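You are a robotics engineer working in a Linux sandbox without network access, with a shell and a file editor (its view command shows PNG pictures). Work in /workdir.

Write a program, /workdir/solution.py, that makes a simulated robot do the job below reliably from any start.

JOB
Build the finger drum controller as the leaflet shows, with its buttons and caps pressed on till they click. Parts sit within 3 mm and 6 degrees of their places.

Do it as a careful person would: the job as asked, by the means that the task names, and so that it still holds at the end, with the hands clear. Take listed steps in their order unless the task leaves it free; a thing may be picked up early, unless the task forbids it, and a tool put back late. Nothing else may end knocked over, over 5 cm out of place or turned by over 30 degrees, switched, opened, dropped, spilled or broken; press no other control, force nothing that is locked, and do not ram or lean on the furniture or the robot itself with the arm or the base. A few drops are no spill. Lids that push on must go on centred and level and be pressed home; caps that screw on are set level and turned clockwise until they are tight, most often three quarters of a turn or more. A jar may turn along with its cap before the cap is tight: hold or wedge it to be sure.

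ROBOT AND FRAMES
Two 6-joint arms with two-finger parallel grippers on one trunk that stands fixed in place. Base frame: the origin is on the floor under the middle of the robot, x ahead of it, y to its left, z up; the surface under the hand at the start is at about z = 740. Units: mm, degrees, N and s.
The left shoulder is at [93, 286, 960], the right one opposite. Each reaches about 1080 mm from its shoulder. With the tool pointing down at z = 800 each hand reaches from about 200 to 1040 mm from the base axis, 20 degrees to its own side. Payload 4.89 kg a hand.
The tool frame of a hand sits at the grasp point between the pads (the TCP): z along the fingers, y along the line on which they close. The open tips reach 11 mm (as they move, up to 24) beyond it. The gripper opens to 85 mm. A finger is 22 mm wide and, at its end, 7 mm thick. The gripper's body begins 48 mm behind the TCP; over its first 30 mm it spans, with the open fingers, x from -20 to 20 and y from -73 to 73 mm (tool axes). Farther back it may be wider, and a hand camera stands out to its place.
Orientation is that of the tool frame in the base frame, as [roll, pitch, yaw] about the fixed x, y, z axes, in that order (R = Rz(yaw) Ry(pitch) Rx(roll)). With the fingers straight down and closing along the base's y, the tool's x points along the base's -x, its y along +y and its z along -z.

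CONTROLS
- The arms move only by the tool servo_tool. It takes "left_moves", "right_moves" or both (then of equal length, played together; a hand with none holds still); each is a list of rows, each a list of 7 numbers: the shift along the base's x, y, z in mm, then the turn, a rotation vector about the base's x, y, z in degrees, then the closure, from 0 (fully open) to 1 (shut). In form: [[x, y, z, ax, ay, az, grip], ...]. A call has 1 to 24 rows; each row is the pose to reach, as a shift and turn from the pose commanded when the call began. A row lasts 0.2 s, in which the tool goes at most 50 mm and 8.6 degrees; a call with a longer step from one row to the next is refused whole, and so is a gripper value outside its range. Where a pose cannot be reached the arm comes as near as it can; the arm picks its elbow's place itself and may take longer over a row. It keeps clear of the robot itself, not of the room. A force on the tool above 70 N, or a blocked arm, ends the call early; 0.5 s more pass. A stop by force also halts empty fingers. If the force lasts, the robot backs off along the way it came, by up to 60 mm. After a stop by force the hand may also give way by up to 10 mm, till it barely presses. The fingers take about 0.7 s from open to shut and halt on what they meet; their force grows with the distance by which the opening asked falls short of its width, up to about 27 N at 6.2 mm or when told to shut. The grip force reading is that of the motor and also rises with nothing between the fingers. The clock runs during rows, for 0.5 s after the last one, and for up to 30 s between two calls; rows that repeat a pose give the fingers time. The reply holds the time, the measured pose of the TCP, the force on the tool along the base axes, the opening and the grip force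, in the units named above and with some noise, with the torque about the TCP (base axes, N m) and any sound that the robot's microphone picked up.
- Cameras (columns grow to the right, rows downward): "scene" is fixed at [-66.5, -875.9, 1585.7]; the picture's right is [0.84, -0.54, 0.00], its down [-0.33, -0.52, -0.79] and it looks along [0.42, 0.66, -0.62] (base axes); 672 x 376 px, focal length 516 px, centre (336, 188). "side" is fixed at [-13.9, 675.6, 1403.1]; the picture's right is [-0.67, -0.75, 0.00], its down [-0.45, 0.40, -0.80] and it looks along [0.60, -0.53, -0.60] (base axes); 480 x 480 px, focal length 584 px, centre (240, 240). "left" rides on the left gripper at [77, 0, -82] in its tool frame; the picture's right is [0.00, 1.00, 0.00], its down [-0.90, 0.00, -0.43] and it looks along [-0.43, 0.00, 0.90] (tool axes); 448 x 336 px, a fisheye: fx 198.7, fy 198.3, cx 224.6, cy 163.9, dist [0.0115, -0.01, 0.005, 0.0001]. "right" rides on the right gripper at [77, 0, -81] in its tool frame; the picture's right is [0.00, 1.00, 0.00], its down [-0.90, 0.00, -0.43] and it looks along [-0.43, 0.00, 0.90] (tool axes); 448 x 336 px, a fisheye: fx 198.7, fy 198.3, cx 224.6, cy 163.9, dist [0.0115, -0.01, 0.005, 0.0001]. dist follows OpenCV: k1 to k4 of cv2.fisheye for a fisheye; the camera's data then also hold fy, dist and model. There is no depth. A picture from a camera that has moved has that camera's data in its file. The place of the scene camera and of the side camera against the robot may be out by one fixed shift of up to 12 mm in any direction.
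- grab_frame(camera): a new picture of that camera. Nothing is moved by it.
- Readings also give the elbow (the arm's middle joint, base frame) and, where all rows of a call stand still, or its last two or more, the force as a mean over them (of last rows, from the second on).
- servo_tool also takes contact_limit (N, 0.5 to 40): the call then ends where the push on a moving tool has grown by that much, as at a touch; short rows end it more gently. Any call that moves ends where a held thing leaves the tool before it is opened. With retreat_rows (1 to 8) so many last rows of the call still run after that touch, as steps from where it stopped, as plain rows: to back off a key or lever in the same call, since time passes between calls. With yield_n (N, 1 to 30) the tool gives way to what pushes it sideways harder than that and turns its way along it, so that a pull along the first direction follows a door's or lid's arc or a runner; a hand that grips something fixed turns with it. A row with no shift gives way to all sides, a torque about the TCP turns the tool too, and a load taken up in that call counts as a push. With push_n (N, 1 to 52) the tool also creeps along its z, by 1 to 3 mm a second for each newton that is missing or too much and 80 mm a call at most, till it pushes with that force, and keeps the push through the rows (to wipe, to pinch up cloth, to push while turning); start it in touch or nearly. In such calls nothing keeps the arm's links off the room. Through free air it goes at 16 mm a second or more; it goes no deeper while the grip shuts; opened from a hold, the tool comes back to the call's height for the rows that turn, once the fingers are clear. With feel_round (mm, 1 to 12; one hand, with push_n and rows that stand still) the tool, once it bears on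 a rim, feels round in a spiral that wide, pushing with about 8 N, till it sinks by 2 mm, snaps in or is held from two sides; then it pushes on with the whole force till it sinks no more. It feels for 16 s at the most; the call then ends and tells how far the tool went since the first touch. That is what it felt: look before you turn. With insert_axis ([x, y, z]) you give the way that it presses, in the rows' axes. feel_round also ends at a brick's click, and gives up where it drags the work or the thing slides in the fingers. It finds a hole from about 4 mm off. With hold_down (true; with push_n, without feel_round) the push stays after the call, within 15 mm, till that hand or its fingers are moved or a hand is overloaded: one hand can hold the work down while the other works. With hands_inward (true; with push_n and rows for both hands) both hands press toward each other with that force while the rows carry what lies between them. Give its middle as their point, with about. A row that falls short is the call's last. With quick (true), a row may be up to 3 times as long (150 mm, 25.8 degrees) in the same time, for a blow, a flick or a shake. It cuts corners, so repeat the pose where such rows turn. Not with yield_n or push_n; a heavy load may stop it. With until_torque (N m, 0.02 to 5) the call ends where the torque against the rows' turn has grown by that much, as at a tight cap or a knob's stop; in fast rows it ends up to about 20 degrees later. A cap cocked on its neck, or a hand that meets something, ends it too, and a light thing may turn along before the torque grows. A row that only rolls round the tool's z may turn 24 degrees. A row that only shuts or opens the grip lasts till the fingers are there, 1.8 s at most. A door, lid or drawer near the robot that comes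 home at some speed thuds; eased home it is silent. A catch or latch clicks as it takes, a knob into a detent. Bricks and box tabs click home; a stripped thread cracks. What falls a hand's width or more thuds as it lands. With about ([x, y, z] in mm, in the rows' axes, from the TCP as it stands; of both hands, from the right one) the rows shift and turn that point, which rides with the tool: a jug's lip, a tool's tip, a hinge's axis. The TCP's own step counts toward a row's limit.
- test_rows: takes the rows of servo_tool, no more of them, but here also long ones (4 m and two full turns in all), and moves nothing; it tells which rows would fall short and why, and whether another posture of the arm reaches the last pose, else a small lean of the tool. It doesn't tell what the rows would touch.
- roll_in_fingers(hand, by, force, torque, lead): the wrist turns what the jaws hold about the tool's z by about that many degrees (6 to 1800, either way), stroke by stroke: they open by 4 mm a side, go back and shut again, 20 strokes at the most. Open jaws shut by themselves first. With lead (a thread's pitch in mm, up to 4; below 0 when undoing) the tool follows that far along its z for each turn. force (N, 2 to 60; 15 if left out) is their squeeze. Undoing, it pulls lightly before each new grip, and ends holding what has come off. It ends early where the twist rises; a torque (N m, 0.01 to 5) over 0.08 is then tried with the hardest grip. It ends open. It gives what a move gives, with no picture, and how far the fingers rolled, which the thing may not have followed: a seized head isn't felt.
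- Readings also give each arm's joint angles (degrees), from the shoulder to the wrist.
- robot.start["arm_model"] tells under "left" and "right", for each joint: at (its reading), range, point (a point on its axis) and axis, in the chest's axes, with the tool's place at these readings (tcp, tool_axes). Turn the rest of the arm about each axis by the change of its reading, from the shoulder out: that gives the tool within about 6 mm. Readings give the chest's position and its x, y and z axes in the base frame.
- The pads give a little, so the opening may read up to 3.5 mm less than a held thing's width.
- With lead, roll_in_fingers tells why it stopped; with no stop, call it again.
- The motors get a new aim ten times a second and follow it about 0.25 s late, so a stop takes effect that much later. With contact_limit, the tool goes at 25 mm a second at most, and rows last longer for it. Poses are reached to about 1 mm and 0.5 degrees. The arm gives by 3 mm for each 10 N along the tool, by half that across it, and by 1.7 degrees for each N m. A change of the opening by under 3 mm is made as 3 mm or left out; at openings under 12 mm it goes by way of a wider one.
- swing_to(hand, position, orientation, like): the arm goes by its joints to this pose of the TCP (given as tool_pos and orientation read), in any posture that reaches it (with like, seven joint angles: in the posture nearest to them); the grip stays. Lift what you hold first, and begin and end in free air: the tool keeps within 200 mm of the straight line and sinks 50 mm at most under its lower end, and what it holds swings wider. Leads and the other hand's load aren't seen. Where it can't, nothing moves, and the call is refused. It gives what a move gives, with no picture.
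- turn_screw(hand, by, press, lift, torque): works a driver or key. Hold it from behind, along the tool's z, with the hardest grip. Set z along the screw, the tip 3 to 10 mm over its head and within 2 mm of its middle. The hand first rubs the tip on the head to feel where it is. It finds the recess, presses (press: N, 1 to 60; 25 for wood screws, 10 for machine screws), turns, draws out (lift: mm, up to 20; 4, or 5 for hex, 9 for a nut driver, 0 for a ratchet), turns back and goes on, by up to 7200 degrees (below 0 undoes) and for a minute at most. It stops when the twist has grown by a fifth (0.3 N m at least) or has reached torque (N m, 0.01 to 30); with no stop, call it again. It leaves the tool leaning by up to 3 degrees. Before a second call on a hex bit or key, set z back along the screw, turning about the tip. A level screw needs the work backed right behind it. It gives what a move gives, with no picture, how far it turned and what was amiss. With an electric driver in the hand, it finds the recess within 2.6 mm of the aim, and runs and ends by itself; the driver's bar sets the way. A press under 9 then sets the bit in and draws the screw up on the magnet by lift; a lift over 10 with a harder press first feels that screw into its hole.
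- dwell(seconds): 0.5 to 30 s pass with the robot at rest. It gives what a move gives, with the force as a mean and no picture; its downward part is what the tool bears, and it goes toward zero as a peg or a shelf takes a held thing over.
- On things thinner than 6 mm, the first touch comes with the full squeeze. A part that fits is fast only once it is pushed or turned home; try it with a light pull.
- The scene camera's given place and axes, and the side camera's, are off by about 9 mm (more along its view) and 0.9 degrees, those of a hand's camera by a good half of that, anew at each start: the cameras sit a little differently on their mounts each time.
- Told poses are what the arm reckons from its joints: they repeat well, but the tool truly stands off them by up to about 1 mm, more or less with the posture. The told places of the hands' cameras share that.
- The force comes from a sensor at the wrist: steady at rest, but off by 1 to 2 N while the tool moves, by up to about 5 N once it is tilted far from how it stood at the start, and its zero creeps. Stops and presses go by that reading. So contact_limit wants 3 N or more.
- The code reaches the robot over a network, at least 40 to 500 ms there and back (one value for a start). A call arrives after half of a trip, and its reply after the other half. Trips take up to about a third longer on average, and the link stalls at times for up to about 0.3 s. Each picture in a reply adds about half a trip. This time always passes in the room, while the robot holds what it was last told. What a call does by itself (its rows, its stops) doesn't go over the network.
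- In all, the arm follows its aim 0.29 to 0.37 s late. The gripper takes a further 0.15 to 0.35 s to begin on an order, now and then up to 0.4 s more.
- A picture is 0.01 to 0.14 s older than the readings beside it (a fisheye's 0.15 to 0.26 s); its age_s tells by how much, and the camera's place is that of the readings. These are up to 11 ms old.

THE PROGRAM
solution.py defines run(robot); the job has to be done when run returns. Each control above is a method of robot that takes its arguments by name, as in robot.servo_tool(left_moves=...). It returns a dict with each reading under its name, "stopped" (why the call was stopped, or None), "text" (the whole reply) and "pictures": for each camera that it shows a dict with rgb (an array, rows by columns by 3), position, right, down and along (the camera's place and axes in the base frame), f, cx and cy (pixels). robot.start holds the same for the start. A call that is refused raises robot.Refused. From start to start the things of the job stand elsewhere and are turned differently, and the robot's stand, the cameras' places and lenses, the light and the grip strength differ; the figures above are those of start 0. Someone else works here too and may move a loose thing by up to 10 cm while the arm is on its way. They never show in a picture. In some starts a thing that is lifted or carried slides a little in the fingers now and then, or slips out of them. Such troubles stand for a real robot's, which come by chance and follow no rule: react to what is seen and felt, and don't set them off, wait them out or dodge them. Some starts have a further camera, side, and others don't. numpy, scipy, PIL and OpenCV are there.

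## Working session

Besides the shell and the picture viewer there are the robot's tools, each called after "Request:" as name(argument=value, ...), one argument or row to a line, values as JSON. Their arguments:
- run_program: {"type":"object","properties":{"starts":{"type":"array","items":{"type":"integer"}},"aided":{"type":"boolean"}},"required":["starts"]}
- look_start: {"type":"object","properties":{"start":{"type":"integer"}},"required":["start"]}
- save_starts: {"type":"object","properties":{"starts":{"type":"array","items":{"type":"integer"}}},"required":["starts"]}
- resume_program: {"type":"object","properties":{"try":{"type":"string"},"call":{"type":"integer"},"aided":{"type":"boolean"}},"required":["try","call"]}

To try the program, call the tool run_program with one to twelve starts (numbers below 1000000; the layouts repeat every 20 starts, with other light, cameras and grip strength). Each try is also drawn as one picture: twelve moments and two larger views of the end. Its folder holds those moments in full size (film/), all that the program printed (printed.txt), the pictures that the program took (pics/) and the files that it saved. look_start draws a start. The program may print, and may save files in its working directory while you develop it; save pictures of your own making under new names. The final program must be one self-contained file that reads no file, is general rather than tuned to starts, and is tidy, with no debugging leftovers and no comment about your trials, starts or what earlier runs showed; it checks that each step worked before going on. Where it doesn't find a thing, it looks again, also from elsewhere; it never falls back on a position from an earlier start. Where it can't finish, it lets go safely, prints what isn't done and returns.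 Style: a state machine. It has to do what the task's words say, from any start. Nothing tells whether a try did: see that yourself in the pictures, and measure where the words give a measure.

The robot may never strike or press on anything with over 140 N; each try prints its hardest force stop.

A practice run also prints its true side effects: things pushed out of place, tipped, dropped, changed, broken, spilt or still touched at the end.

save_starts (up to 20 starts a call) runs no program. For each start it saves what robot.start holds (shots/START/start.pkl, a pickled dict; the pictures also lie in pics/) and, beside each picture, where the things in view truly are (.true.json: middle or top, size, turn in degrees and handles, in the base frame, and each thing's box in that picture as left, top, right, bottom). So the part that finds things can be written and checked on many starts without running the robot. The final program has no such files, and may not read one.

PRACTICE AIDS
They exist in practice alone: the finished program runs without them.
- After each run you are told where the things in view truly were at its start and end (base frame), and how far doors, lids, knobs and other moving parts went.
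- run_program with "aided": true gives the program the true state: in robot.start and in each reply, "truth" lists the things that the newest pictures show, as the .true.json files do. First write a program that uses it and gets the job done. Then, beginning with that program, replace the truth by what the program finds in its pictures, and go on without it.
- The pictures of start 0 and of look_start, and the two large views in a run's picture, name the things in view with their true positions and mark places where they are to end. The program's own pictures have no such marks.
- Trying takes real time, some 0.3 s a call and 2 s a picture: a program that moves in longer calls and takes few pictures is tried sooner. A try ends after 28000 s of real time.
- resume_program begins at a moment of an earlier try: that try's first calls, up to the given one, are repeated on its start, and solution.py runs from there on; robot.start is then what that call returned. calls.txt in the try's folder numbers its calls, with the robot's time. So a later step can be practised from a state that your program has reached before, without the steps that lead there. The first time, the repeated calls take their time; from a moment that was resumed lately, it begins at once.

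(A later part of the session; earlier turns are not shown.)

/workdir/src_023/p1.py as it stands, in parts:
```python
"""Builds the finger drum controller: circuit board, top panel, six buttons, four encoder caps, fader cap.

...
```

```bash
cd /workdir; grep -A28 -m1 "INJECTED" runs/024_start43/log.txt | grep -v -E "^   (red|yellow|blue|fader|enc)" | cut -c1-150; for r in 70 52 57 79 78; do echo "== $r"; awk '/INJECTED|left the tool/{f=1} f' runs/024_start$r/log.txt | grep -E "found (enc|red)|!!!!|inspect (enc|red)|SEARCH" | cut -c1-90 | tail -32 | awk '{printf "%s |", $0} END{print ""}' | tr -s ' ' | sed 's/encoder cap/c/g; s/Fault(.the c is no longer where it was.)/GONE/g'; done
```

```text
     INJECTED DROP at row 7 of 11
  !!!! Fault("the left arm's move ended early: injected drop")
  == RECOVER #214 cpu 119
  == SEARCH #216 cpu 119
  refine 0.25 0.32 44.14 [-0.22  0.93  6.  ]
     found red button [587. 147. 787.] 82.59 0.32 3
  search 
  == INSPECT #223 cpu 130
  refine 0.20 0.24 24.31 [-1.04  0.78  3.  ]
  !!!! Fault('the red button is no longer where it was')
  == RECOVER #228 cpu 132
  == SEARCH #230 cpu 132
  refine 0.24 0.31 19.97 [ 0.98 -0.52 -4.8 ]
     found red button [587. 148. 786.] 79.81 0.31 3
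  search 
== 70
 == SEARCH #456 cpu 156 | found c [627. -92. 758.] 90.00 0.16 2 | found c [631. -54. 757.] 0.00 0.19 2 | !!!! GONE | == SEARCH #478 cpu 181 | found c [640. -59. 757.] 0.00 0.48 1 | found c [617. -43. 757.] 0.00 0.27 2 | !!!! GONE | == SEARCH #546 cpu 268 | found c [632. -53. 757.] 0.00 0.17 2 | !!!! GONE | == SEARCH #567 cpu 282 | found c [641. -59. 757.] 0.00 0.50 1 | found c [617. -43. 757.] 0.00 0.28 2 | !!!! GONE | == SEARCH #635 cpu 328 | found c [632. -54. 757.] 0.00 0.16 2 | found c [ 780. -107. 749.] 90.00 0.24 2 | !!!! GONE | == SEARCH #672 cpu 352 | found c [617. -43. 757.] 0.00 0.27 2 | !!!! GONE | == SEARCH #739 cpu 404 | found c [632. -53. 757.] 0.00 0.17 2 | found c [ 728. -305. 758.] 90.00 0.16 1 | found c [ 777. -100. 749.] 90.00 0.23 1 | !!!! GONE | !!!! GONE | == SEARCH #784 cpu 433 | found c [ 782. -107. 749.] 90.00 0.25 2 | found c [617. -43. 757.] 0.00 0.28 2 | !!!! GONE |
== 52
 !!!! Fault("the right arm's move ended early: injected drop") | == SEARCH #379 cpu 136 | found c [615. -99. 758.] 90.00 0.16 3 | !!!! GONE | == SEARCH #393 cpu 146 | found c [598. 33. 758.] 90.00 0.20 4 | found c [616. -99. 758.] 90.00 0.40 2 | inspect c [616.24 -99.19 757.5 ] 90.00 1.50 | !!!! Fault("the right arm's move ended early: stopped in row 19 (right hand): the held t | == SEARCH #438 cpu 190 | found c [433. 28. 748.] 0.00 0.61 3 | found c [433. 27. 748.] 0.00 0.56 2 | inspect c [433.24 27.63 747.5 ] 0.00 -6.00 | !!!! GONE | == SEARCH #480 cpu 202 | found c [ 779. -354. 758.] 90.00 0.15 1 | found c [598. 36. 758.] 90.00 0.16 4 | !!!! GONE | == SEARCH #518 cpu 229 | !!!! GONE | == SEARCH #584 cpu 287 | found c [597. 38. 758.] 90.00 0.15 4 | !!!! GONE | == SEARCH #663 cpu 334 | found c [598. 39. 758.] 90.00 0.20 4 | !!!! GONE | == SEARCH #729 cpu 388 |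 found c [597. 42. 758.] 90.00 0.16 4 | found c [598. 35. 758.] 90.00 0.15 2 | inspect c [598.11 35.4 757.5 ] 90.00 -90.00 | found c [431. 46. 748.] 0.00 0.56 2 | inspect c [431.31 46.75 747.5 ] 0.00 0.00 |
== 57
 !!!! Fault("the left arm's move ended early: injected drop") | == SEARCH #201 cpu 124 | found red button [388. 190. 753.] 0.00 0.64 2 | inspect red button [388.05 190.03 752.85] 0.00 9.00 | found c [496. 501. 758.] 90.00 0.16 1 | found c [590. -36. 757.] 0.00 0.52 2 | inspect c [590.44 -35.73 756.85] 0.00 0.00 | found c [498. -2. 757.] 0.00 0.55 2 | inspect c [497.38 -1.6 756.85] 0.00 9.00 | !!!! Fault("the left arm's move ended early: injected drop") | found c [535. -71. 757.] 0.00 0.52 2 | inspect c [535.43 -70.78 756.85] 0.00 12.00 | found c [408. -71. 748.] 0.00 0.57 2 | inspect c [407.61 -71.31 747.85] 0.00 6.00 | !!!! GONE | !!!! GONE | == SEARCH #423 cpu 181 | found c [589. 103. 758.] 90.00 0.43 2 | found c [587. 103. 758.] 90.00 0.41 2 | inspect c [587.78 103.09 757.85] 90.00 -94.50 | found c [431. 144. 748.] 0.00 0.60 2 | inspect c [430.62 144.33 747.85] 0.00 3.00 | !!!! Fault("the left arm's move ended early: injected drop") | == SEARCH #475 cpu 221 | found c [638. 62. 789.] 0.00 0.55 3 | found c [637. 62. 789.] 0.00 0.47 2 | inspect c [637.3 61.55 788.97] 0.00 -1.50 |
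== 79
 !!!! Fault("the left arm's move ended early: injected drop") | == SEARCH #234 cpu 99 | found c [571. 10. 757.] 0.00 0.54 2 | found c [618. 38. 757.] 0.00 0.52 2 | inspect c [617.86 37.84 757.15] 0.00 0.00 | found c [571. 10. 757.] 0.00 0.55 2 | inspect c [571.06 9.94 757.15] 0.00 0.00 | found c [ 514. -174. 749.] 90.00 0.46 2 | !!!! GONE | == SEARCH #341 cpu 124 | found c [ 414. -230. 748.] 0.00 0.61 3 | found c [ 414. -230. 748.] 0.00 0.53 2 | inspect c [ 414. -230.23 748.15] 0.00 12.00 | found c [ 513. -174. 749.] 90.00 0.41 2 | inspect c [ 513.69 -174.29 749.15] 90.00 -100.50 | found c [460. 75. 748.] 0.00 0.57 2 | inspect c [460.03 74.98 748.15] 0.00 9.00 |
== 78
 !!!! Fault("the right arm's move ended early: injected drop") | !!!! Fault("the left arm's move ended early: stopped in row 6 (left hand): the held thin | found red button [643. 236. 762.] 0.00 0.71 2 | !!!! Fault('the red button is no longer where it was') | == SEARCH #146 cpu 94 | found red button [674. 113. 762.] 0.00 0.61 3 | found red button [675. 112. 762.] 0.00 0.69 2 | inspect red button [674.98 111.96 762.25] 0.00 4.50 | found red button [643. 236. 762.] 0.00 0.70 2 | inspect red button [642.77 236.04 762.25] 0.00 0.00 | found c [695. -27. 757.] 0.00 0.45 2 | inspect c [694.94 -27.39 757.25] 0.00 0.00 | found c [526. -21. 748.] 0.00 0.56 2 | inspect c [526.09 -21.42 748.25] 0.00 6.00 | found c [ 521. -179. 748.] 0.00 0.56 2 | inspect c [ 521.53 -179.1 748.25] 0.00 7.50 | found c [ 680. -386. 749.] 90.00 0.52 2 | inspect c [ 680.06 -386.4 749.25] 90.00 13.50 | found c [660. 24. 758.] 90.00 0.36 2 | inspect c [660.88 23.35 758.25] 90.00 -105.00 | found c [525. -17. 748.] 0.00 0.51 2 | inspect c [525.29 -16.38 748.25] 0.00 0.00 | !!!! Fault("the right arm's move ended early: injected drop") | ==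 SEARCH #419 cpu 151 | found c [752. -41. 791.] 90.00 0.32 2 | found c [752. -40. 791.] 90.00 0.34 2 | inspect c [752.48 -40.27 790.79] 90.00 -114.00 | found c [662. 23. 758.] 90.00 0.40 2 | inspect c [661.89 23.24 758.25] 90.00 -75.00 | found c [525. -16. 748.] 0.00 0.52 2 | inspect c [525.55 -16.07 748.25] 0.00 1.50 |
```

```bash
cd /workdir && wc -l src/*.py && cat mk.sh && ls w && ls runs | tail -20
```

```text
   84 src/dev.py
  543 src/p1.py
  407 src/p2.py
  817 src/p3.py
 1851 total
cd /workdir; cat src/p1.py src/p2.py src/p3.py src/dev.py > solution.py; python3 -c "import ast;ast.parse(open('solution.py').read())"; wc -l solution.py
__pycache__
ba0.py
ba1.py
ba2.py
ba3.py
capfit.py
capfit2.py
capset
capset.pkl
capset.py
capterms.py
cmpcap.py
collect1.py
corr_l0.npy
corr_r0.npy
d1.log
d2.log
dumpscans.py
e.py
e0.log
e1.log
edge0.py
ev0.txt
ev1.txt
evcap.py
evdir.py
evpanel.py
evscan.py
kin0.py
leaf0.png
lf.py
lf2.py
lib0.py
lib1.py
lying.py
m.png
m1.png
miss.py
mkresume.py
mont.py
mounts.pkl
odd.py
ov.py
pads.npy
panelset.pkl
pc.py
press.py
probe.py
rec.py
replay.py
scans
scene0.png
side0.png
side1.png
side2.png
sol_before_cap.py
st
sub.py
sum.py
t1.py
t41.py
tc.py
td.py
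tg.py
tg2.py
tk.py
tn.py
tp.py
tplan.py
ts.py
ts2.py
tsheet.py
verdict.py
vis0.py
019_start58
019_start59
019_start61
019_start67
020_start40
021_start40
022_start40
023_start40
024_start43
024_start44
024_start45
024_start48
024_start51
024_start52
024_start55
024_start57
024_start70
024_start78
024_start79
024_start89
```

```bash
cd /workdir && cat src/p1.py
```

```text
"""Builds the finger drum controller: circuit board, top panel, six buttons, four encoder caps, fader cap.

Units are mm, degrees and N. A part's own frame has X to the player's right, Y away from the player and Z up.
"""
from collections import Counter, namedtuple
from contextlib import suppress
from copy import copy
from dataclasses import dataclass, field
from enum import Enum, auto
from functools import cached_property, lru_cache
from itertools import product

import cv2
import numpy as np
from numpy.linalg import norm
from scipy import ndimage
from scipy.spatial.transform import Rotation

UP = np.array([0.0, 0.0, 1.0])


class Fault(Exception):
    """A step did not work as planned."""


# ---------------------------------------------------------------- geometry

def rot(x, y, z):
    return Rotation.from_rotvec([x, y, z], degrees=True).as_matrix()


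def rotvec(R):
    return Rotation.from_matrix(R).as_rotvec(degrees=True)


def unit(v):
    return v / (norm(v, axis=-1, keepdims=True) + 1e-9)


def wrap(angle):
    return (angle + 180) % 360 - 180


def heading(v):
    return np.degrees(np.arctan2(v[1], v[0]))


def tilt_of(R):
    return np.degrees(np.arccos(np.clip(R[2, 2], -1, 1)))


def swing(a, b):
    """The shortest turn that takes the direction a to b."""
    axis = np.cross(a, b)
    return rot(*unit(axis) * np.degrees(np.arctan2(norm(axis), np.dot(a, b))))


def down(yaw, lean=0.0, roll=0.0):
    """Fingers down; at yaw 0 the camera is on the robot's side, and a lean swings the fingers away from it."""
    return rot(0, 0, yaw) @ rot(0, -lean, 0) @ rot(roll, 0, 0) @ np.diag([-1.0, 1.0, -1.0])


def ramp(x, low, high):
    return np.clip((x - low) / (high - low), 0, 1)


class Pose(namedtuple("Pose", "p R")):
    def __call__(self, points):
        return np.asarray(points, float) @ self.R.T + self.p

    def __matmul__(self, other):
        return Pose(self(other.p), self.R @ other.R)

    def inverse(self):
        return Pose(-self.p @ self.R, self.R.T)

    def shifted(self, by):
        return Pose(self.p + by, self.R)

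    def nudged(self, x):
        return Pose(self.p + x[:3], rot(*x[3:6]) @ self.R)

    @property
    def yaw(self):
        return heading(self.R[:, 0])


def level(x, y, z, yaw=0.0):
    return Pose(np.array([x, y, z], float), rot(0, 0, yaw))


def box(xs, ys, zs):
    return np.array(list(product(xs, ys, zs)), float)


def slab(x, y, half_x, half_y, *zs):
    return box((x - half_x, x + half_x), (y - half_y, y + half_y), zs)


def drum(x, y, radius, *zs, count=24):
    a = np.arange(count) * 2 * np.pi / count
    return np.vstack([np.c_[x + radius * np.cos(a), y + radius * np.sin(a), np.full(count, z)] for z in zs])


def round_edge(x, y, radius, z, count, sign=1):
    """Points and tangents of an edge; the bright side lies to the left of the tangent."""
    points = drum(x, y, radius, z, count=count)
    return np.c_[points, sign * unit(np.cross(UP, points - [x, y, z]))]


def square_edge(x, y, half_x, half_y, z, step):
    corners = slab(x, y, half_x, half_y, z)[[0, 2, 3, 1]]
    rows = []
    for a, b in zip(corners, np.roll(corners, -1, 0)):
        count = max(2, int(norm(b - a) / step))
        rows += [[*(a + (b - a) * (i + 1) / (count + 1)), *unit(b - a)] for i in range(count)]
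    return np.array(rows)


# ---------------------------------------------------------------- the kit

# How a surface counts in a picture: as the part's colour, as dark, as a bright or dark mark; and its shade for edges.
COLOUR, BLACK, METAL = (1, 0, 0, 1), (-0.3, 1, 0, 0), (0.5, -0.05, 0, 1)
BRIGHT_MARK, DARK_MARK = (0, 0, 3, 0), (0, 0, -3, 0)
# Hue, its tolerance, and the least saturation.
HUES = {"red": (0, 9, 0.45), "orange": (21, 10, 0.45), "yellow": (45, 11, 0.55), "blue": (218, 22, 0.4),
        "green": (140, 35, 0.2), "cream": (40, 25, 0.08), "brown": (28, 22, 0.3)}

BUTTON_HOLES = [(x, y) for y in (-2, -50) for x in (-72, -24, 24)]
BUTTON_COLOURS = ["red", "yellow", "blue", "blue", "red", "yellow"]
ENCODERS = [(x, 52) for x in (-72, -24, 24, 72)]
FADER = (72, -30)
PINS = [(-88, -60), (88, 30)]
POSTS = [(0, 0), (88, -60), (88, 60), (-88, 60)]

# A small part: half its height, and how high over the panel its middle is when it first meets its place and at home.
Fit = namedtuple("Fit", "top entry home")
# A way to pinch a part: the axis along which the fingers close (None: across its round side), its width there, and
# the points for the pads to bear on, drawn into its middle plane.
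Pinch = namedtuple("Pinch", "axis width patch")


@dataclass(eq=False)
class Model:
    name: str
    colour: str
    solids: list  # convex bodies: points, surface
    marks: list  # flat marks: points, surface, the way they face
    edges: list = field(default_factory=list)  # picture channel, least step, has a side wall, points and tangents
    rests: tuple = ()  # the ways it can lie: orientation, height of its origin, yaws that look different
    fit: Fit = None
    pinches: tuple = ()
    least_quality: float = 0.27  # of a match that counts as a sighting

    @cached_property
    def points(self):
        return np.vstack([points for points, _ in self.solids])


def button(colour):
    return Model(colour + " button", colour,
                 [(drum(0, 0, 11.3, -13.5, 1.4), COLOUR), (drum(0, 0, 14.3, 1.4, 9.4), BLACK),
                  (np.vstack([drum(0, 0, 11, 9.4, 12), drum(0, 0, 3, 13.5)]), COLOUR)], [],
                 rests=((rot(0, 0, 0), 13.5, [0]), (rot(180, 0, 0), 13.5, [0]), (rot(77, 0, 0), 14, range(0, 360, 15))),
                 fit=Fit(13.5, 13.5, -1.2),
                 pinches=(Pinch(None, 29, box([0], [0], np.arange(1.5, 10))), Pinch(2, 27, drum(0, 0, 2, 0, count=4))))


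def hole_edge(hole):
    return round_edge(*hole, 11.8, 0, 20, -1)


BUTTONS = {colour: button(colour) for colour in ("red", "yellow", "blue")}
ENCODER_CAP = Model("encoder cap", "silver", [(drum(0, 0, 9.5, -8.5, 8.5), METAL)],
                    [(drum(0, 0, 9.5, 8.5), (0, -0.1, 0.4, 0), UP), (drum(0, 0, 7, 8.5), (0, 0.4, 0, 1), UP),
                     (drum(0, 0, 9.5, -8.5), (0, 0.1, 0, 0), -UP), (drum(0, 0, 3, -8.5), (0, 0.4, -0.8, 1), -UP)],
                    rests=((rot(0, 0, 0), 8.5, [0]), (rot(180, 0, 0), 8.5, [0]),
                           (rot(90, 0, 0), 9.5, range(0, 360, 15))),
                    fit=Fit(8.5, 20.5, 9.7), least_quality=0.15,
                    pinches=(Pinch(None, 19, box([0], [0], np.linspace(-8, 8, 13))),
                             Pinch(2, 17, box(range(-6, 7, 3), range(-6, 7, 3), [0]))))
FADER_CAP = Model("fader cap", "orange", [(slab(0, 0, 10.8, 6.8, -7, 7), COLOUR)],
                  [(slab(0, 0, 9.5, 1, 7), BRIGHT_MARK, UP), (slab(0, 0, 2.5, 2.5, -7), DARK_MARK, -UP)],
                  rests=((rot(0, 0, 0), 7, range(0, 180, 15)), (rot(180, 0, 0), 7, range(0, 180, 15)),
                         (rot(90, 0, 0), 7, range(0, 360, 15)), (rot(0, 90, 0), 11, range(0, 360, 15))),
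                  fit=Fit(7, 18, 9),
                  pinches=(Pinch(1, 14, box(range(-9, 10, 3), [0], range(-6, 7, 3))),
                           Pinch(0, 22, box([0], range(-6, 7, 3), range(-6, 7, 3))),
                           Pinch(2, 14, box(range(-9, 10, 3), range(-6, 7, 3), [0]))))
# The origins of the three large parts lie in their top faces.
RIM = square_edge(0, 0, 115, 81, 0, 4)
CASE = Model("case", "brown", [(slab(0, 0, 115, 81, 0), (0, 0.5, 0, 0))],
             [(slab(x, 0, 5, 81, 0), (3, 0, 0, 1), UP) for x in (-110, 110)]
             + [(drum(x, y, 4.5, -24), (10, 0, 0, 1), UP) for x, y in POSTS + PINS],
             [("warm", 3, True, RIM[abs(RIM[:, 0]) > 106]), ("not blue", 3, True, RIM[abs(RIM[:, 0]) < 102])])
POST_EDGES = [("warm", 4, True, np.vstack([round_edge(x, y, 4.3, -24, 16) for x, y in POSTS]))]
CIRCUIT = Model("circuit board", "green", [(slab(0, 0, 97, 69, 0), COLOUR)],
                [(slab(x, y, 5, 5, 3), (-1, 2, 0, 0), UP) for x, y in BUTTON_HOLES]
                + [(slab(72, -28, 6, 32, 6), (-1, 0, 0, 0), UP), (slab(4, 22, 12, 7, 10), (-1, 2, 0, 0), UP)],
                [("green", 3, True, square_edge(0, 0, 97, 69, 0, 4)),
                 ("red", 6, False, np.vstack([round_edge(x, y, 5.5, 0, 14) for x, y in PINS]))])
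PANEL = Model("top panel", "cream", [(slab(0, 0, 105, 76, 0), (0.5, -0.5, 0, 1))],
              [(drum(x, y, 11.5, 0), (-0.5, 1.5, 0, 0), UP) for x, y in BUTTON_HOLES]
              + [(slab(0, 25, 40, 4, 7), (-0.5, 1.5, 0, 0), UP)],
              [("grey", 8, True, square_edge(0, 0, 105, 76, 0, 4)),
               ("grey", 8, True, np.vstack([hole_edge(hole) for hole in BUTTON_HOLES]))])
BOARD = Model("project board", "brown", [(slab(0, 0, 390, 155, -9, 0), (3, 0, 0, 1))],
              [(slab(0, 0, 388.5, 153.5, 0), (0, 0, 0, 0), UP)])
SMALL_PARTS = [*BUTTONS.values(), FADER_CAP, ENCODER_CAP]

# A flat part: its origin's height over the project board as it is laid out and over the case's rim when it is in,
# how high over that it can first meet something, the place for the fingertips on its grip, the grip's width, and a
# bare spot that may be touched.
Sheet = namedtuple("Sheet", "laid_out home entry grip width bare")
SHEETS = {CIRCUIT: Sheet(1.7, -22.3, 24, (3, 22, 2), 14, (0, -26, 0)),
          PANEL: Sheet(11, -2, 16, (0, 25, 2), 8, (48, -26, 0))}
# How high over the panel a loose part rests on the buttons' rims, and a button in a hole, either way up.
ON_BUTTONS, IN_HOLE = 8, (-14.7, -4)
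CASE_HEIGHT, BOARD_HEIGHT, NOMINAL_TABLE = 34, 9, 740

Step = namedtuple("Step", "model place")
STEPS = ([Step(CIRCUIT, (0, 0)), Step(PANEL, (0, 0))]
         + [Step(BUTTONS[colour], hole) for colour, hole in zip(BUTTON_COLOURS, BUTTON_HOLES)]
         + [Step(ENCODER_CAP, shaft) for shaft in ENCODERS] + [Step(FADER_CAP, FADER)])


# ---------------------------------------------------------------- the hand

def tip_reach(opening):
    """How far the fingertips stand beyond the TCP."""
    return float(np.interp(opening, [0, 30, 51, 70, 85], [24.3, 24, 21, 16, 11]))


def finger_boxes(opening):
    half, tip = opening / 2, tip_reach(opening)
    sizes = [(11, 0, 7.5, tip - 19, tip), (11, 0, 14, tip - 38, tip - 19), (19, -half / 2, 30, -48, tip - 38)]
    return [((-x, x), (side * (half + y0), side * (half + y1)), (z0, z1))
            for side in (-1, 1) for x, y0, y1, z0, z1 in sizes]


BODY_BOXES = [((-20, 20), (-73, 73), (-78, -48)), ((-38, 38), (-45, 45), (-190, -66))]
CAMERA_BOX = ((38, 100), (-25, 25), (-115, -68))
CAMERA_PLACE, CAMERA_AXIS = np.array([77.0, 0, -82]), np.array([-0.43, 0, 0.9])


def surface_points(boxes, step):
    return np.vstack([box(*[np.linspace(a, b, int(abs(b - a) / step) + 2) for a, b in spans]) for spans in boxes])


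@lru_cache(maxsize=None)
def hand_points(opening):
    fingers = finger_boxes(opening)
    return np.vstack([surface_points(fingers[::3], 6), surface_points(fingers, 14),
                      surface_points(BODY_BOXES + [CAMERA_BOX], 22)])


# ---------------------------------------------------------------- pictures

@dataclass
class Mount:
    """What is known of one hand camera: its told place on the tool, how it sits off that, and its colour cast."""
    place: Pose
    offset: np.ndarray = field(default_factory=lambda: np.zeros(6))
    balance: np.ndarray = None


def camera_pose(picture):
    u, _, v = np.linalg.svd(np.array([picture["right"], picture["down"], picture["along"]], float).T)
    return Pose(np.array(picture["position"], float), u @ v)


class View:
    """A picture of a hand's fisheye camera."""

    def __init__(self, picture, mount, opening):
        self.told = camera_pose(picture)
        self.tool = self.told @ mount.place.inverse()
        self.focal = np.array([picture["f"], picture["fy"]])
        self.centre = np.array([picture["cx"], picture["cy"]])
        self.dist = picture["dist"]
        self.set_offset(mount.offset)
        rgb = picture["rgb"].astype(np.float32)
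        rows, cols = np.indices(rgb.shape[:2])
        valid = (np.hypot(cols - self.centre[0], rows - self.centre[1]) < 215).astype(np.uint8)
        self.valid = cv2.erode(valid, np.ones((5, 5), np.uint8), borderValue=0).astype(np.float32)
        hand = [self.tool(surface_points([spans], 12)) for spans in finger_boxes(opening) + BODY_BOXES[:1]]
        self.valid = self.without(*hand).valid
        if mount.balance is None:
            lit = rgb[(self.valid > 0) & (rgb.mean(2) > 60)]
            mount.balance = 1 / np.median(lit / lit.mean(1, keepdims=True), 0)
        self.rgb = (rgb * mount.balance).astype(np.float32)

    def without(self, *bodies):
        """The same view, with what lies behind these convex bodies left out."""
        view = copy(self)
        view.valid = self.valid.copy()
        for points in bodies:
            outline = cv2.convexHull(self.project(points).astype(np.int32))
            cv2.fillConvexPoly(view.valid, outline, 0)
            cv2.polylines(view.valid, [outline], True, 0, 3)
        return view

    def set_offset(self, offset):
        self.camera = self.told @ Pose(offset[:3], rot(*offset[3:]))

    @cached_property
    def channels(self):
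        """Brightness and colour differences, with the gamma undone so far that blurred edges stay in place."""
        r, g, b = (57 * (self.rgb / 80) ** 1.4).transpose(2, 0, 1)
        return {"grey": (r + g + b) / 3, "green": g - (r + b) / 2, "red": r, "not blue": -b, "warm": r - b}

    def project(self, points):
        q = (points - self.camera.p) @ self.camera.R
        radius = np.hypot(q[..., 0], q[..., 1]) + 1e-9
        angle = np.arctan2(radius, q[..., 2])
        bent = angle * np.polyval([*self.dist[::-1], 1], np.minimum(angle, 1.4) ** 2)
        return q[..., :2] * (bent / radius)[..., None] * self.focal + self.centre

    def sees(self, points):
        """The share of these points that is in plain view."""
        return float(ndimage.map_coordinates(self.valid, self.project(points).T[::-1], order=0).mean())

    def overhead(self, centre, half, step):
        """The level plane round a point as seen in this picture: x along the columns, y along the rows."""
        ticks = np.arange(-round(half / step), round(half / step) + 1) * step
        points = centre + np.stack([*np.meshgrid(ticks, ticks), np.zeros((len(ticks),) * 2)], -1)
        pixels = self.project(points).astype(np.float32)
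        return (np.maximum(cv2.remap(self.rgb, pixels, None, cv2.INTER_CUBIC), 0),
                cv2.remap(self.valid, pixels, None, cv2.INTER_LINEAR))


def blur(image, sigma):
    return cv2.GaussianBlur(image, (0, 0), sigma)


def colour_share(rgb, colour):
    hue, tolerance, least = HUES[colour]
    hsv = cv2.cvtColor(rgb, cv2.COLOR_RGB2HSV)
    saturation = hsv[..., 1] * hsv[..., 2] / (hsv[..., 2] + 8)
    return (ramp(saturation, least * 0.7, least * 1.2) * ramp(hsv[..., 2], 25, 45)
            * ramp(abs(wrap(hsv[..., 0] - hue)), tolerance + 3, tolerance - 3))


def edge_field(image):
    """Edge strength, and edge direction as a vector of twice its angle."""
    image = image.reshape(*image.shape[:2], -1)
    gy, gx = np.gradient(image, axis=(0, 1))
    vector = np.stack([(gx * gx - gy * gy).mean(2), (2 * gx * gy).mean(2)], -1)
    return np.sqrt(norm(vector, axis=-1, keepdims=True)), unit(vector)


def faint_edges(rgb, ground, pixel):
    """The edge field for bare metal, which may differ from its ground by little but its lack of colour."""
    grey = rgb.mean(2, keepdims=True)
    return edge_field(2.5 * np.dstack([rgb / ground, blur(3 * (rgb - grey) / (grey + 20), 0.5 * pixel)]))


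class Matcher:
    """Compares a drawing of a model with pictures, over all level shifts round a point."""

    def __init__(self, model, views, centre, reach, step):
        self.model, self.centre, self.step = model, np.array(centre, float), step
        radius = norm(model.points, axis=1).max()
        self.half = round((radius + min(0.3 * radius, 15)) / step) + 5
        self.reach = round(reach / step)
        self.evidence = [(view.camera.p, self.features(view)) for view in views]

    def features(self, view):
        rgb, valid = view.overhead(self.centre, (self.half + self.reach) * self.step, self.step)
        pixel = max(norm(view.camera.p - self.centre) / view.focal[0] / self.step, 1)
        rgb = blur(rgb, 0.6 * pixel)
        grey = rgb.mean(2)
        ground = np.percentile(grey[valid > 0.5], 65) + 5 if valid.max() > 0.5 else 100
        dark = ramp(rgb.max(2) / ground, 0.8, 0.45)
        relief = np.tanh((grey - blur(grey, 2.5 * pixel)) / (0.12 * ground))
        if self.model.colour == "silver":  # any colour speaks against it
            colour = -ramp(np.ptp(rgb, axis=2) / (rgb.max(2) + 8), 0.08, 0.16)
            strength, direction = faint_edges(rgb, ground, pixel)
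        else:
            share = colour_share(rgb, self.model.colour)
            colour, dark = 2 * share - 1, dark * (1 - share)
            strength, direction = edge_field(rgb / ground)
        strength = np.tanh(strength * pixel / 0.07)
        stack = np.dstack([colour, 2 * dark - 1, relief, strength * direction, np.ones_like(grey)])
        return (stack * valid[..., None]).astype(np.float32)

    def drawing(self, pose, eye):
        size, fine = 2 * self.half + 1, 3
        layers = sorted(self.model.solids, key=lambda solid: -norm(pose(solid[0].mean(0)) - eye))
        layers += [(points, surface) for points, surface, facing in self.model.marks
                   if pose.R @ facing @ (eye - pose(points[0])) > 0]
        canvas = np.zeros((size * fine, size * fine), np.uint8)
        for index, (points, _) in enumerate(layers):
            rays = pose(points) - eye
            flat = (eye + rays * (self.centre[2] - eye[2]) / rays[:, 2:] - self.centre)[:, :2]
            pixels = (flat / self.step + self.half + 0.5) * fine - 0.5
            cv2.fillConvexPoly(canvas, cv2.convexHull(np.round(pixels * 16).astype(np.int32)), index + 1, shift=4)
        palette = np.float32([(0, 0, 0, 0, 0)] + [(*surface[:3], surface[3], 1 - surface[3]) for _, surface in layers])
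        paint = cv2.resize(palette[canvas], (size, size), interpolation=cv2.INTER_AREA)
        strength, direction = edge_field(blur(np.ascontiguousarray(paint[..., 3:]), 0.7))
        strength = np.minimum(strength, 0.25) * 12 * max(1, 1 / self.step)
        edges = strength * direction
        if self.model.colour == "silver":  # its side shines in streaks along the axis
            x, y = unit(np.cross(pose.R[:, 2], eye - pose.p)[:2])
            side = cv2.resize(np.float32(canvas == 1), (size, size), interpolation=cv2.INTER_AREA)
            edges = edges + side[..., None] * (strength < 0.3) * [x * x - y * y, 2 * x * y]
        return np.dstack([paint[..., :3], edges, -0.25 * strength]).astype(np.float32)

    def match(self, R, z):
        """The best place for this orientation and height: score, pose, and the score's share of a perfect one."""
        pose, total, perfect = Pose(np.r_[self.centre[:2], z], R), 0, 0
        for eye, features in self.evidence:
            drawing = self.drawing(pose, eye)
            total = total + cv2.matchTemplate(features, drawing, cv2.TM_CCORR)
            perfect += abs(drawing[..., :3]).sum() - 3 * drawing[..., 5].sum()
        row, col = np.unravel_index(total.argmax(), total.shape)
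        shift, score = [], total[row, col]
        for line, i in ((total[row], col), (total[:, col], row)):
            a, b, c = line[i - 1:i + 2] if 0 < i < len(line) - 1 else (0, 1, 0)
            part = 0.5 * (a - c) / min(a - 2 * b + c, -1e-6)
            shift.append((i + part - self.reach) * self.step)
            score += 0.25 * (c - a) * part
        return Match(score, pose.shifted([*shift, 0]), score / perfect)

    def polish(self, best, moves, scales=(1, 0.5, 0.25)):
        """Climbs to the best match; a move is a turn about the base's axes and a change of height."""
        for scale, move in product(scales, moves):
            for sign in (scale, -scale):
                before = best
                for _ in range(4):
                    other = self.match(rot(*np.multiply(move[:3], sign)) @ best.pose.R, best.pose.p[2] + sign * move[3])
                    if other.score <= best.score:
                        break
                    best = other
                if best is not before:
                    break
        return best


Match = namedtuple("Match", "score pose quality")


def best_of(matches):
    return max(matches, key=lambda match: match.score)


def find_edges(view, edges, pose, reach):
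    """Looks across the model's edges in the picture; gives the points found, their pixels and normals."""
    found, sought = [], 0
    offsets = np.arange(-reach - 1, reach + 1.01, 0.5)
    eye = pose.inverse()(view.camera.p)
    for channel, least, walled, edge in edges:
        if walled:  # where the side wall shows, the edge is not clean
            edge = edge[(np.cross(edge[:, 3:], UP) * unit(eye - edge[:, :3])).sum(1) < 0.05]
        points = edge[:, :3]
        pixels = view.project(pose(points))
        along = unit(view.project(pose(points + 0.2 * edge[:, 3:])) - pixels)
        across = along[:, ::-1] * [1, -1]
        line = pixels[:, None] + offsets[:, None] * across[:, None]
        profile = np.mean([ndimage.map_coordinates(view.channels[channel], (line + k * along[:, None]).T[::-1], order=1).T
                           for k in (-1, 0, 1)], 0)
        slope = 2 * ndimage.gaussian_filter1d(profile, 1.6, axis=1, order=1, mode="nearest")
        each = np.arange(len(points))
        i = (slope[:, 2:-2] * np.exp(-0.35 * (offsets[2:-2] / reach) ** 2)).argmax(1) + 2
        i += np.argmax([slope[each, i + k] for k in (-1, 0, 1)], 0) - 1
        a, b, c = (slope[each, np.clip(i + k, 0, len(offsets) - 1)] for k in (-1, 0, 1))
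        shift = offsets[i] + 0.25 * (a - c) / np.minimum(a - 2 * b + c, -1e-6)
        visible = ndimage.map_coordinates(view.valid, pixels.T[::-1], order=0) > 0
        good = visible & (b > least) & (b >= a) & (b >= c)
        found.append(np.c_[points, pixels + shift[:, None] * across, across][good])
        sought += visible.sum()
    return np.vstack(found), sought


def edge_errors(view, found, pose):
    return ((view.project(pose(found[:, :3])) - found[:, 3:5]) * found[:, 5:]).sum(1)


def solve(errors, x, spread, scales):
    """Robust least squares, with a prior of the given spread round zero."""
    for scale in scales:
        e = errors(x)
        J = np.array([(errors(x + step) - e) / 1e-3 for step in np.eye(len(x)) * 1e-3]).T
        weight = 10 / (1 + (e / scale) ** 2)
        x = x - np.linalg.solve(J.T @ (J * weight[:, None]) + np.diag(1 / spread ** 2),
                                J.T @ (weight * e) + x / spread ** 2)
    return x


FLAT_SPREAD = (3, 3, 0.01, 0.003, 0.003, 1)


def fit_edges(edges, views, pose, spread=(10, 10, 10, 5, 5, 5), reaches=(8, 4, 2, 2)):
    """Refines a pose by the model's edges; gives it with the share of the edges in view that agree."""
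    x = np.zeros(6)
    for reach in reaches:
        seen = [find_edges(view, edges, pose.nudged(x), reach) for view in views]

        def errors(x):
            return np.concatenate([edge_errors(v, found, pose.nudged(x)) for v, (found, _) in zip(views, seen)])

        x = solve(errors, x, np.array(spread, float), np.array([0.3, 0.2, 0.15]) * reach)
    return pose.nudged(x), (abs(errors(x)) < 0.7).sum() / max(sum(sought for _, sought in seen), 60 * len(views))


def locate(model, views, guess, reach, yaws, heights=(0,)):
    """A large part that lies about level, within reach of a guess."""
    matcher = Matcher(model, views, guess.p, reach, 2.5)
    best = best_of(matcher.match(rot(0, 0, yaw) @ guess.R, guess.p[2] + dz) for yaw in yaws for dz in heights)
    matcher = Matcher(model, views, best.pose.p, 12, 2)
    best = best_of(matcher.match(rot(0, 0, yaw) @ best.pose.R, best.pose.p[2]) for yaw in (0, 180))
    return matcher.polish(best, [(0, 0, 3, 0), (0, 0, 0, 5)], (1, 0.4))


def locate_leaning(model, views, guess):
    """The likeliest poses of a flat part that may lean on something, near a level guess."""
    matcher = Matcher(model, views, guess.p, 35, 2.5)
    starts = [matcher.match(rot(x, y, 0) @ rot(0, 0, yaw) @ guess.R, guess.p[2] + dz)
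              for x, y, yaw, dz in product((-16, 0, 16), (-16, 0, 16), (0, 180), (-12, 0, 12))]
    moves = [(0, 0, 5, 0), (7, 0, 0, 0), (0, 7, 0, 0), (0, 0, 0, 7)]
    return [matcher.polish(start, moves, (1, 1, 0.5, 0.25)).pose
            for start in sorted(starts, key=lambda match: -match.score)[:4]]


def calibrate(model, views, guess, height_spread):
    """How a camera sits on its hand, from pictures of one flat part; gives the offset, the part's pose and a check."""
    seen = []
    for view in views:
        rough = locate(model, [view], guess, 40, [0], (-8, 0, 8)).pose
        pose, agreeing = fit_edges(model.edges, [view], rough, (10, 10, 10, 1, 1, 5))
        seen.append(find_edges(view, model.edges, pose, 2)[0])

    def errors(x):
        for view in views:
            view.set_offset(x[6:12])
        slack = x[12:].reshape(-1, 3)
        return np.concatenate([edge_errors(view, found, guess.nudged(x).shifted(off))
                               for view, found, off in zip(views, seen, slack)])

    spread = np.r_[30, 30, height_spread, 0.3, 0.3, 5, 8, 8, 8, 0.6, 0.6, 0.6, [0.2] * 3 * len(views)]
    x = solve(errors, np.zeros(len(spread)), spread, (100, 10, 3, 1, 0.5, 0.3, 0.3))
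    agreeing = fit_edges(model.edges, views, guess.nudged(x), reaches=(2,))[1]
    return x[6:12], guess.nudged(x), agreeing if norm(x[12:].reshape(-1, 3), axis=1).max() < 2 else 0
```

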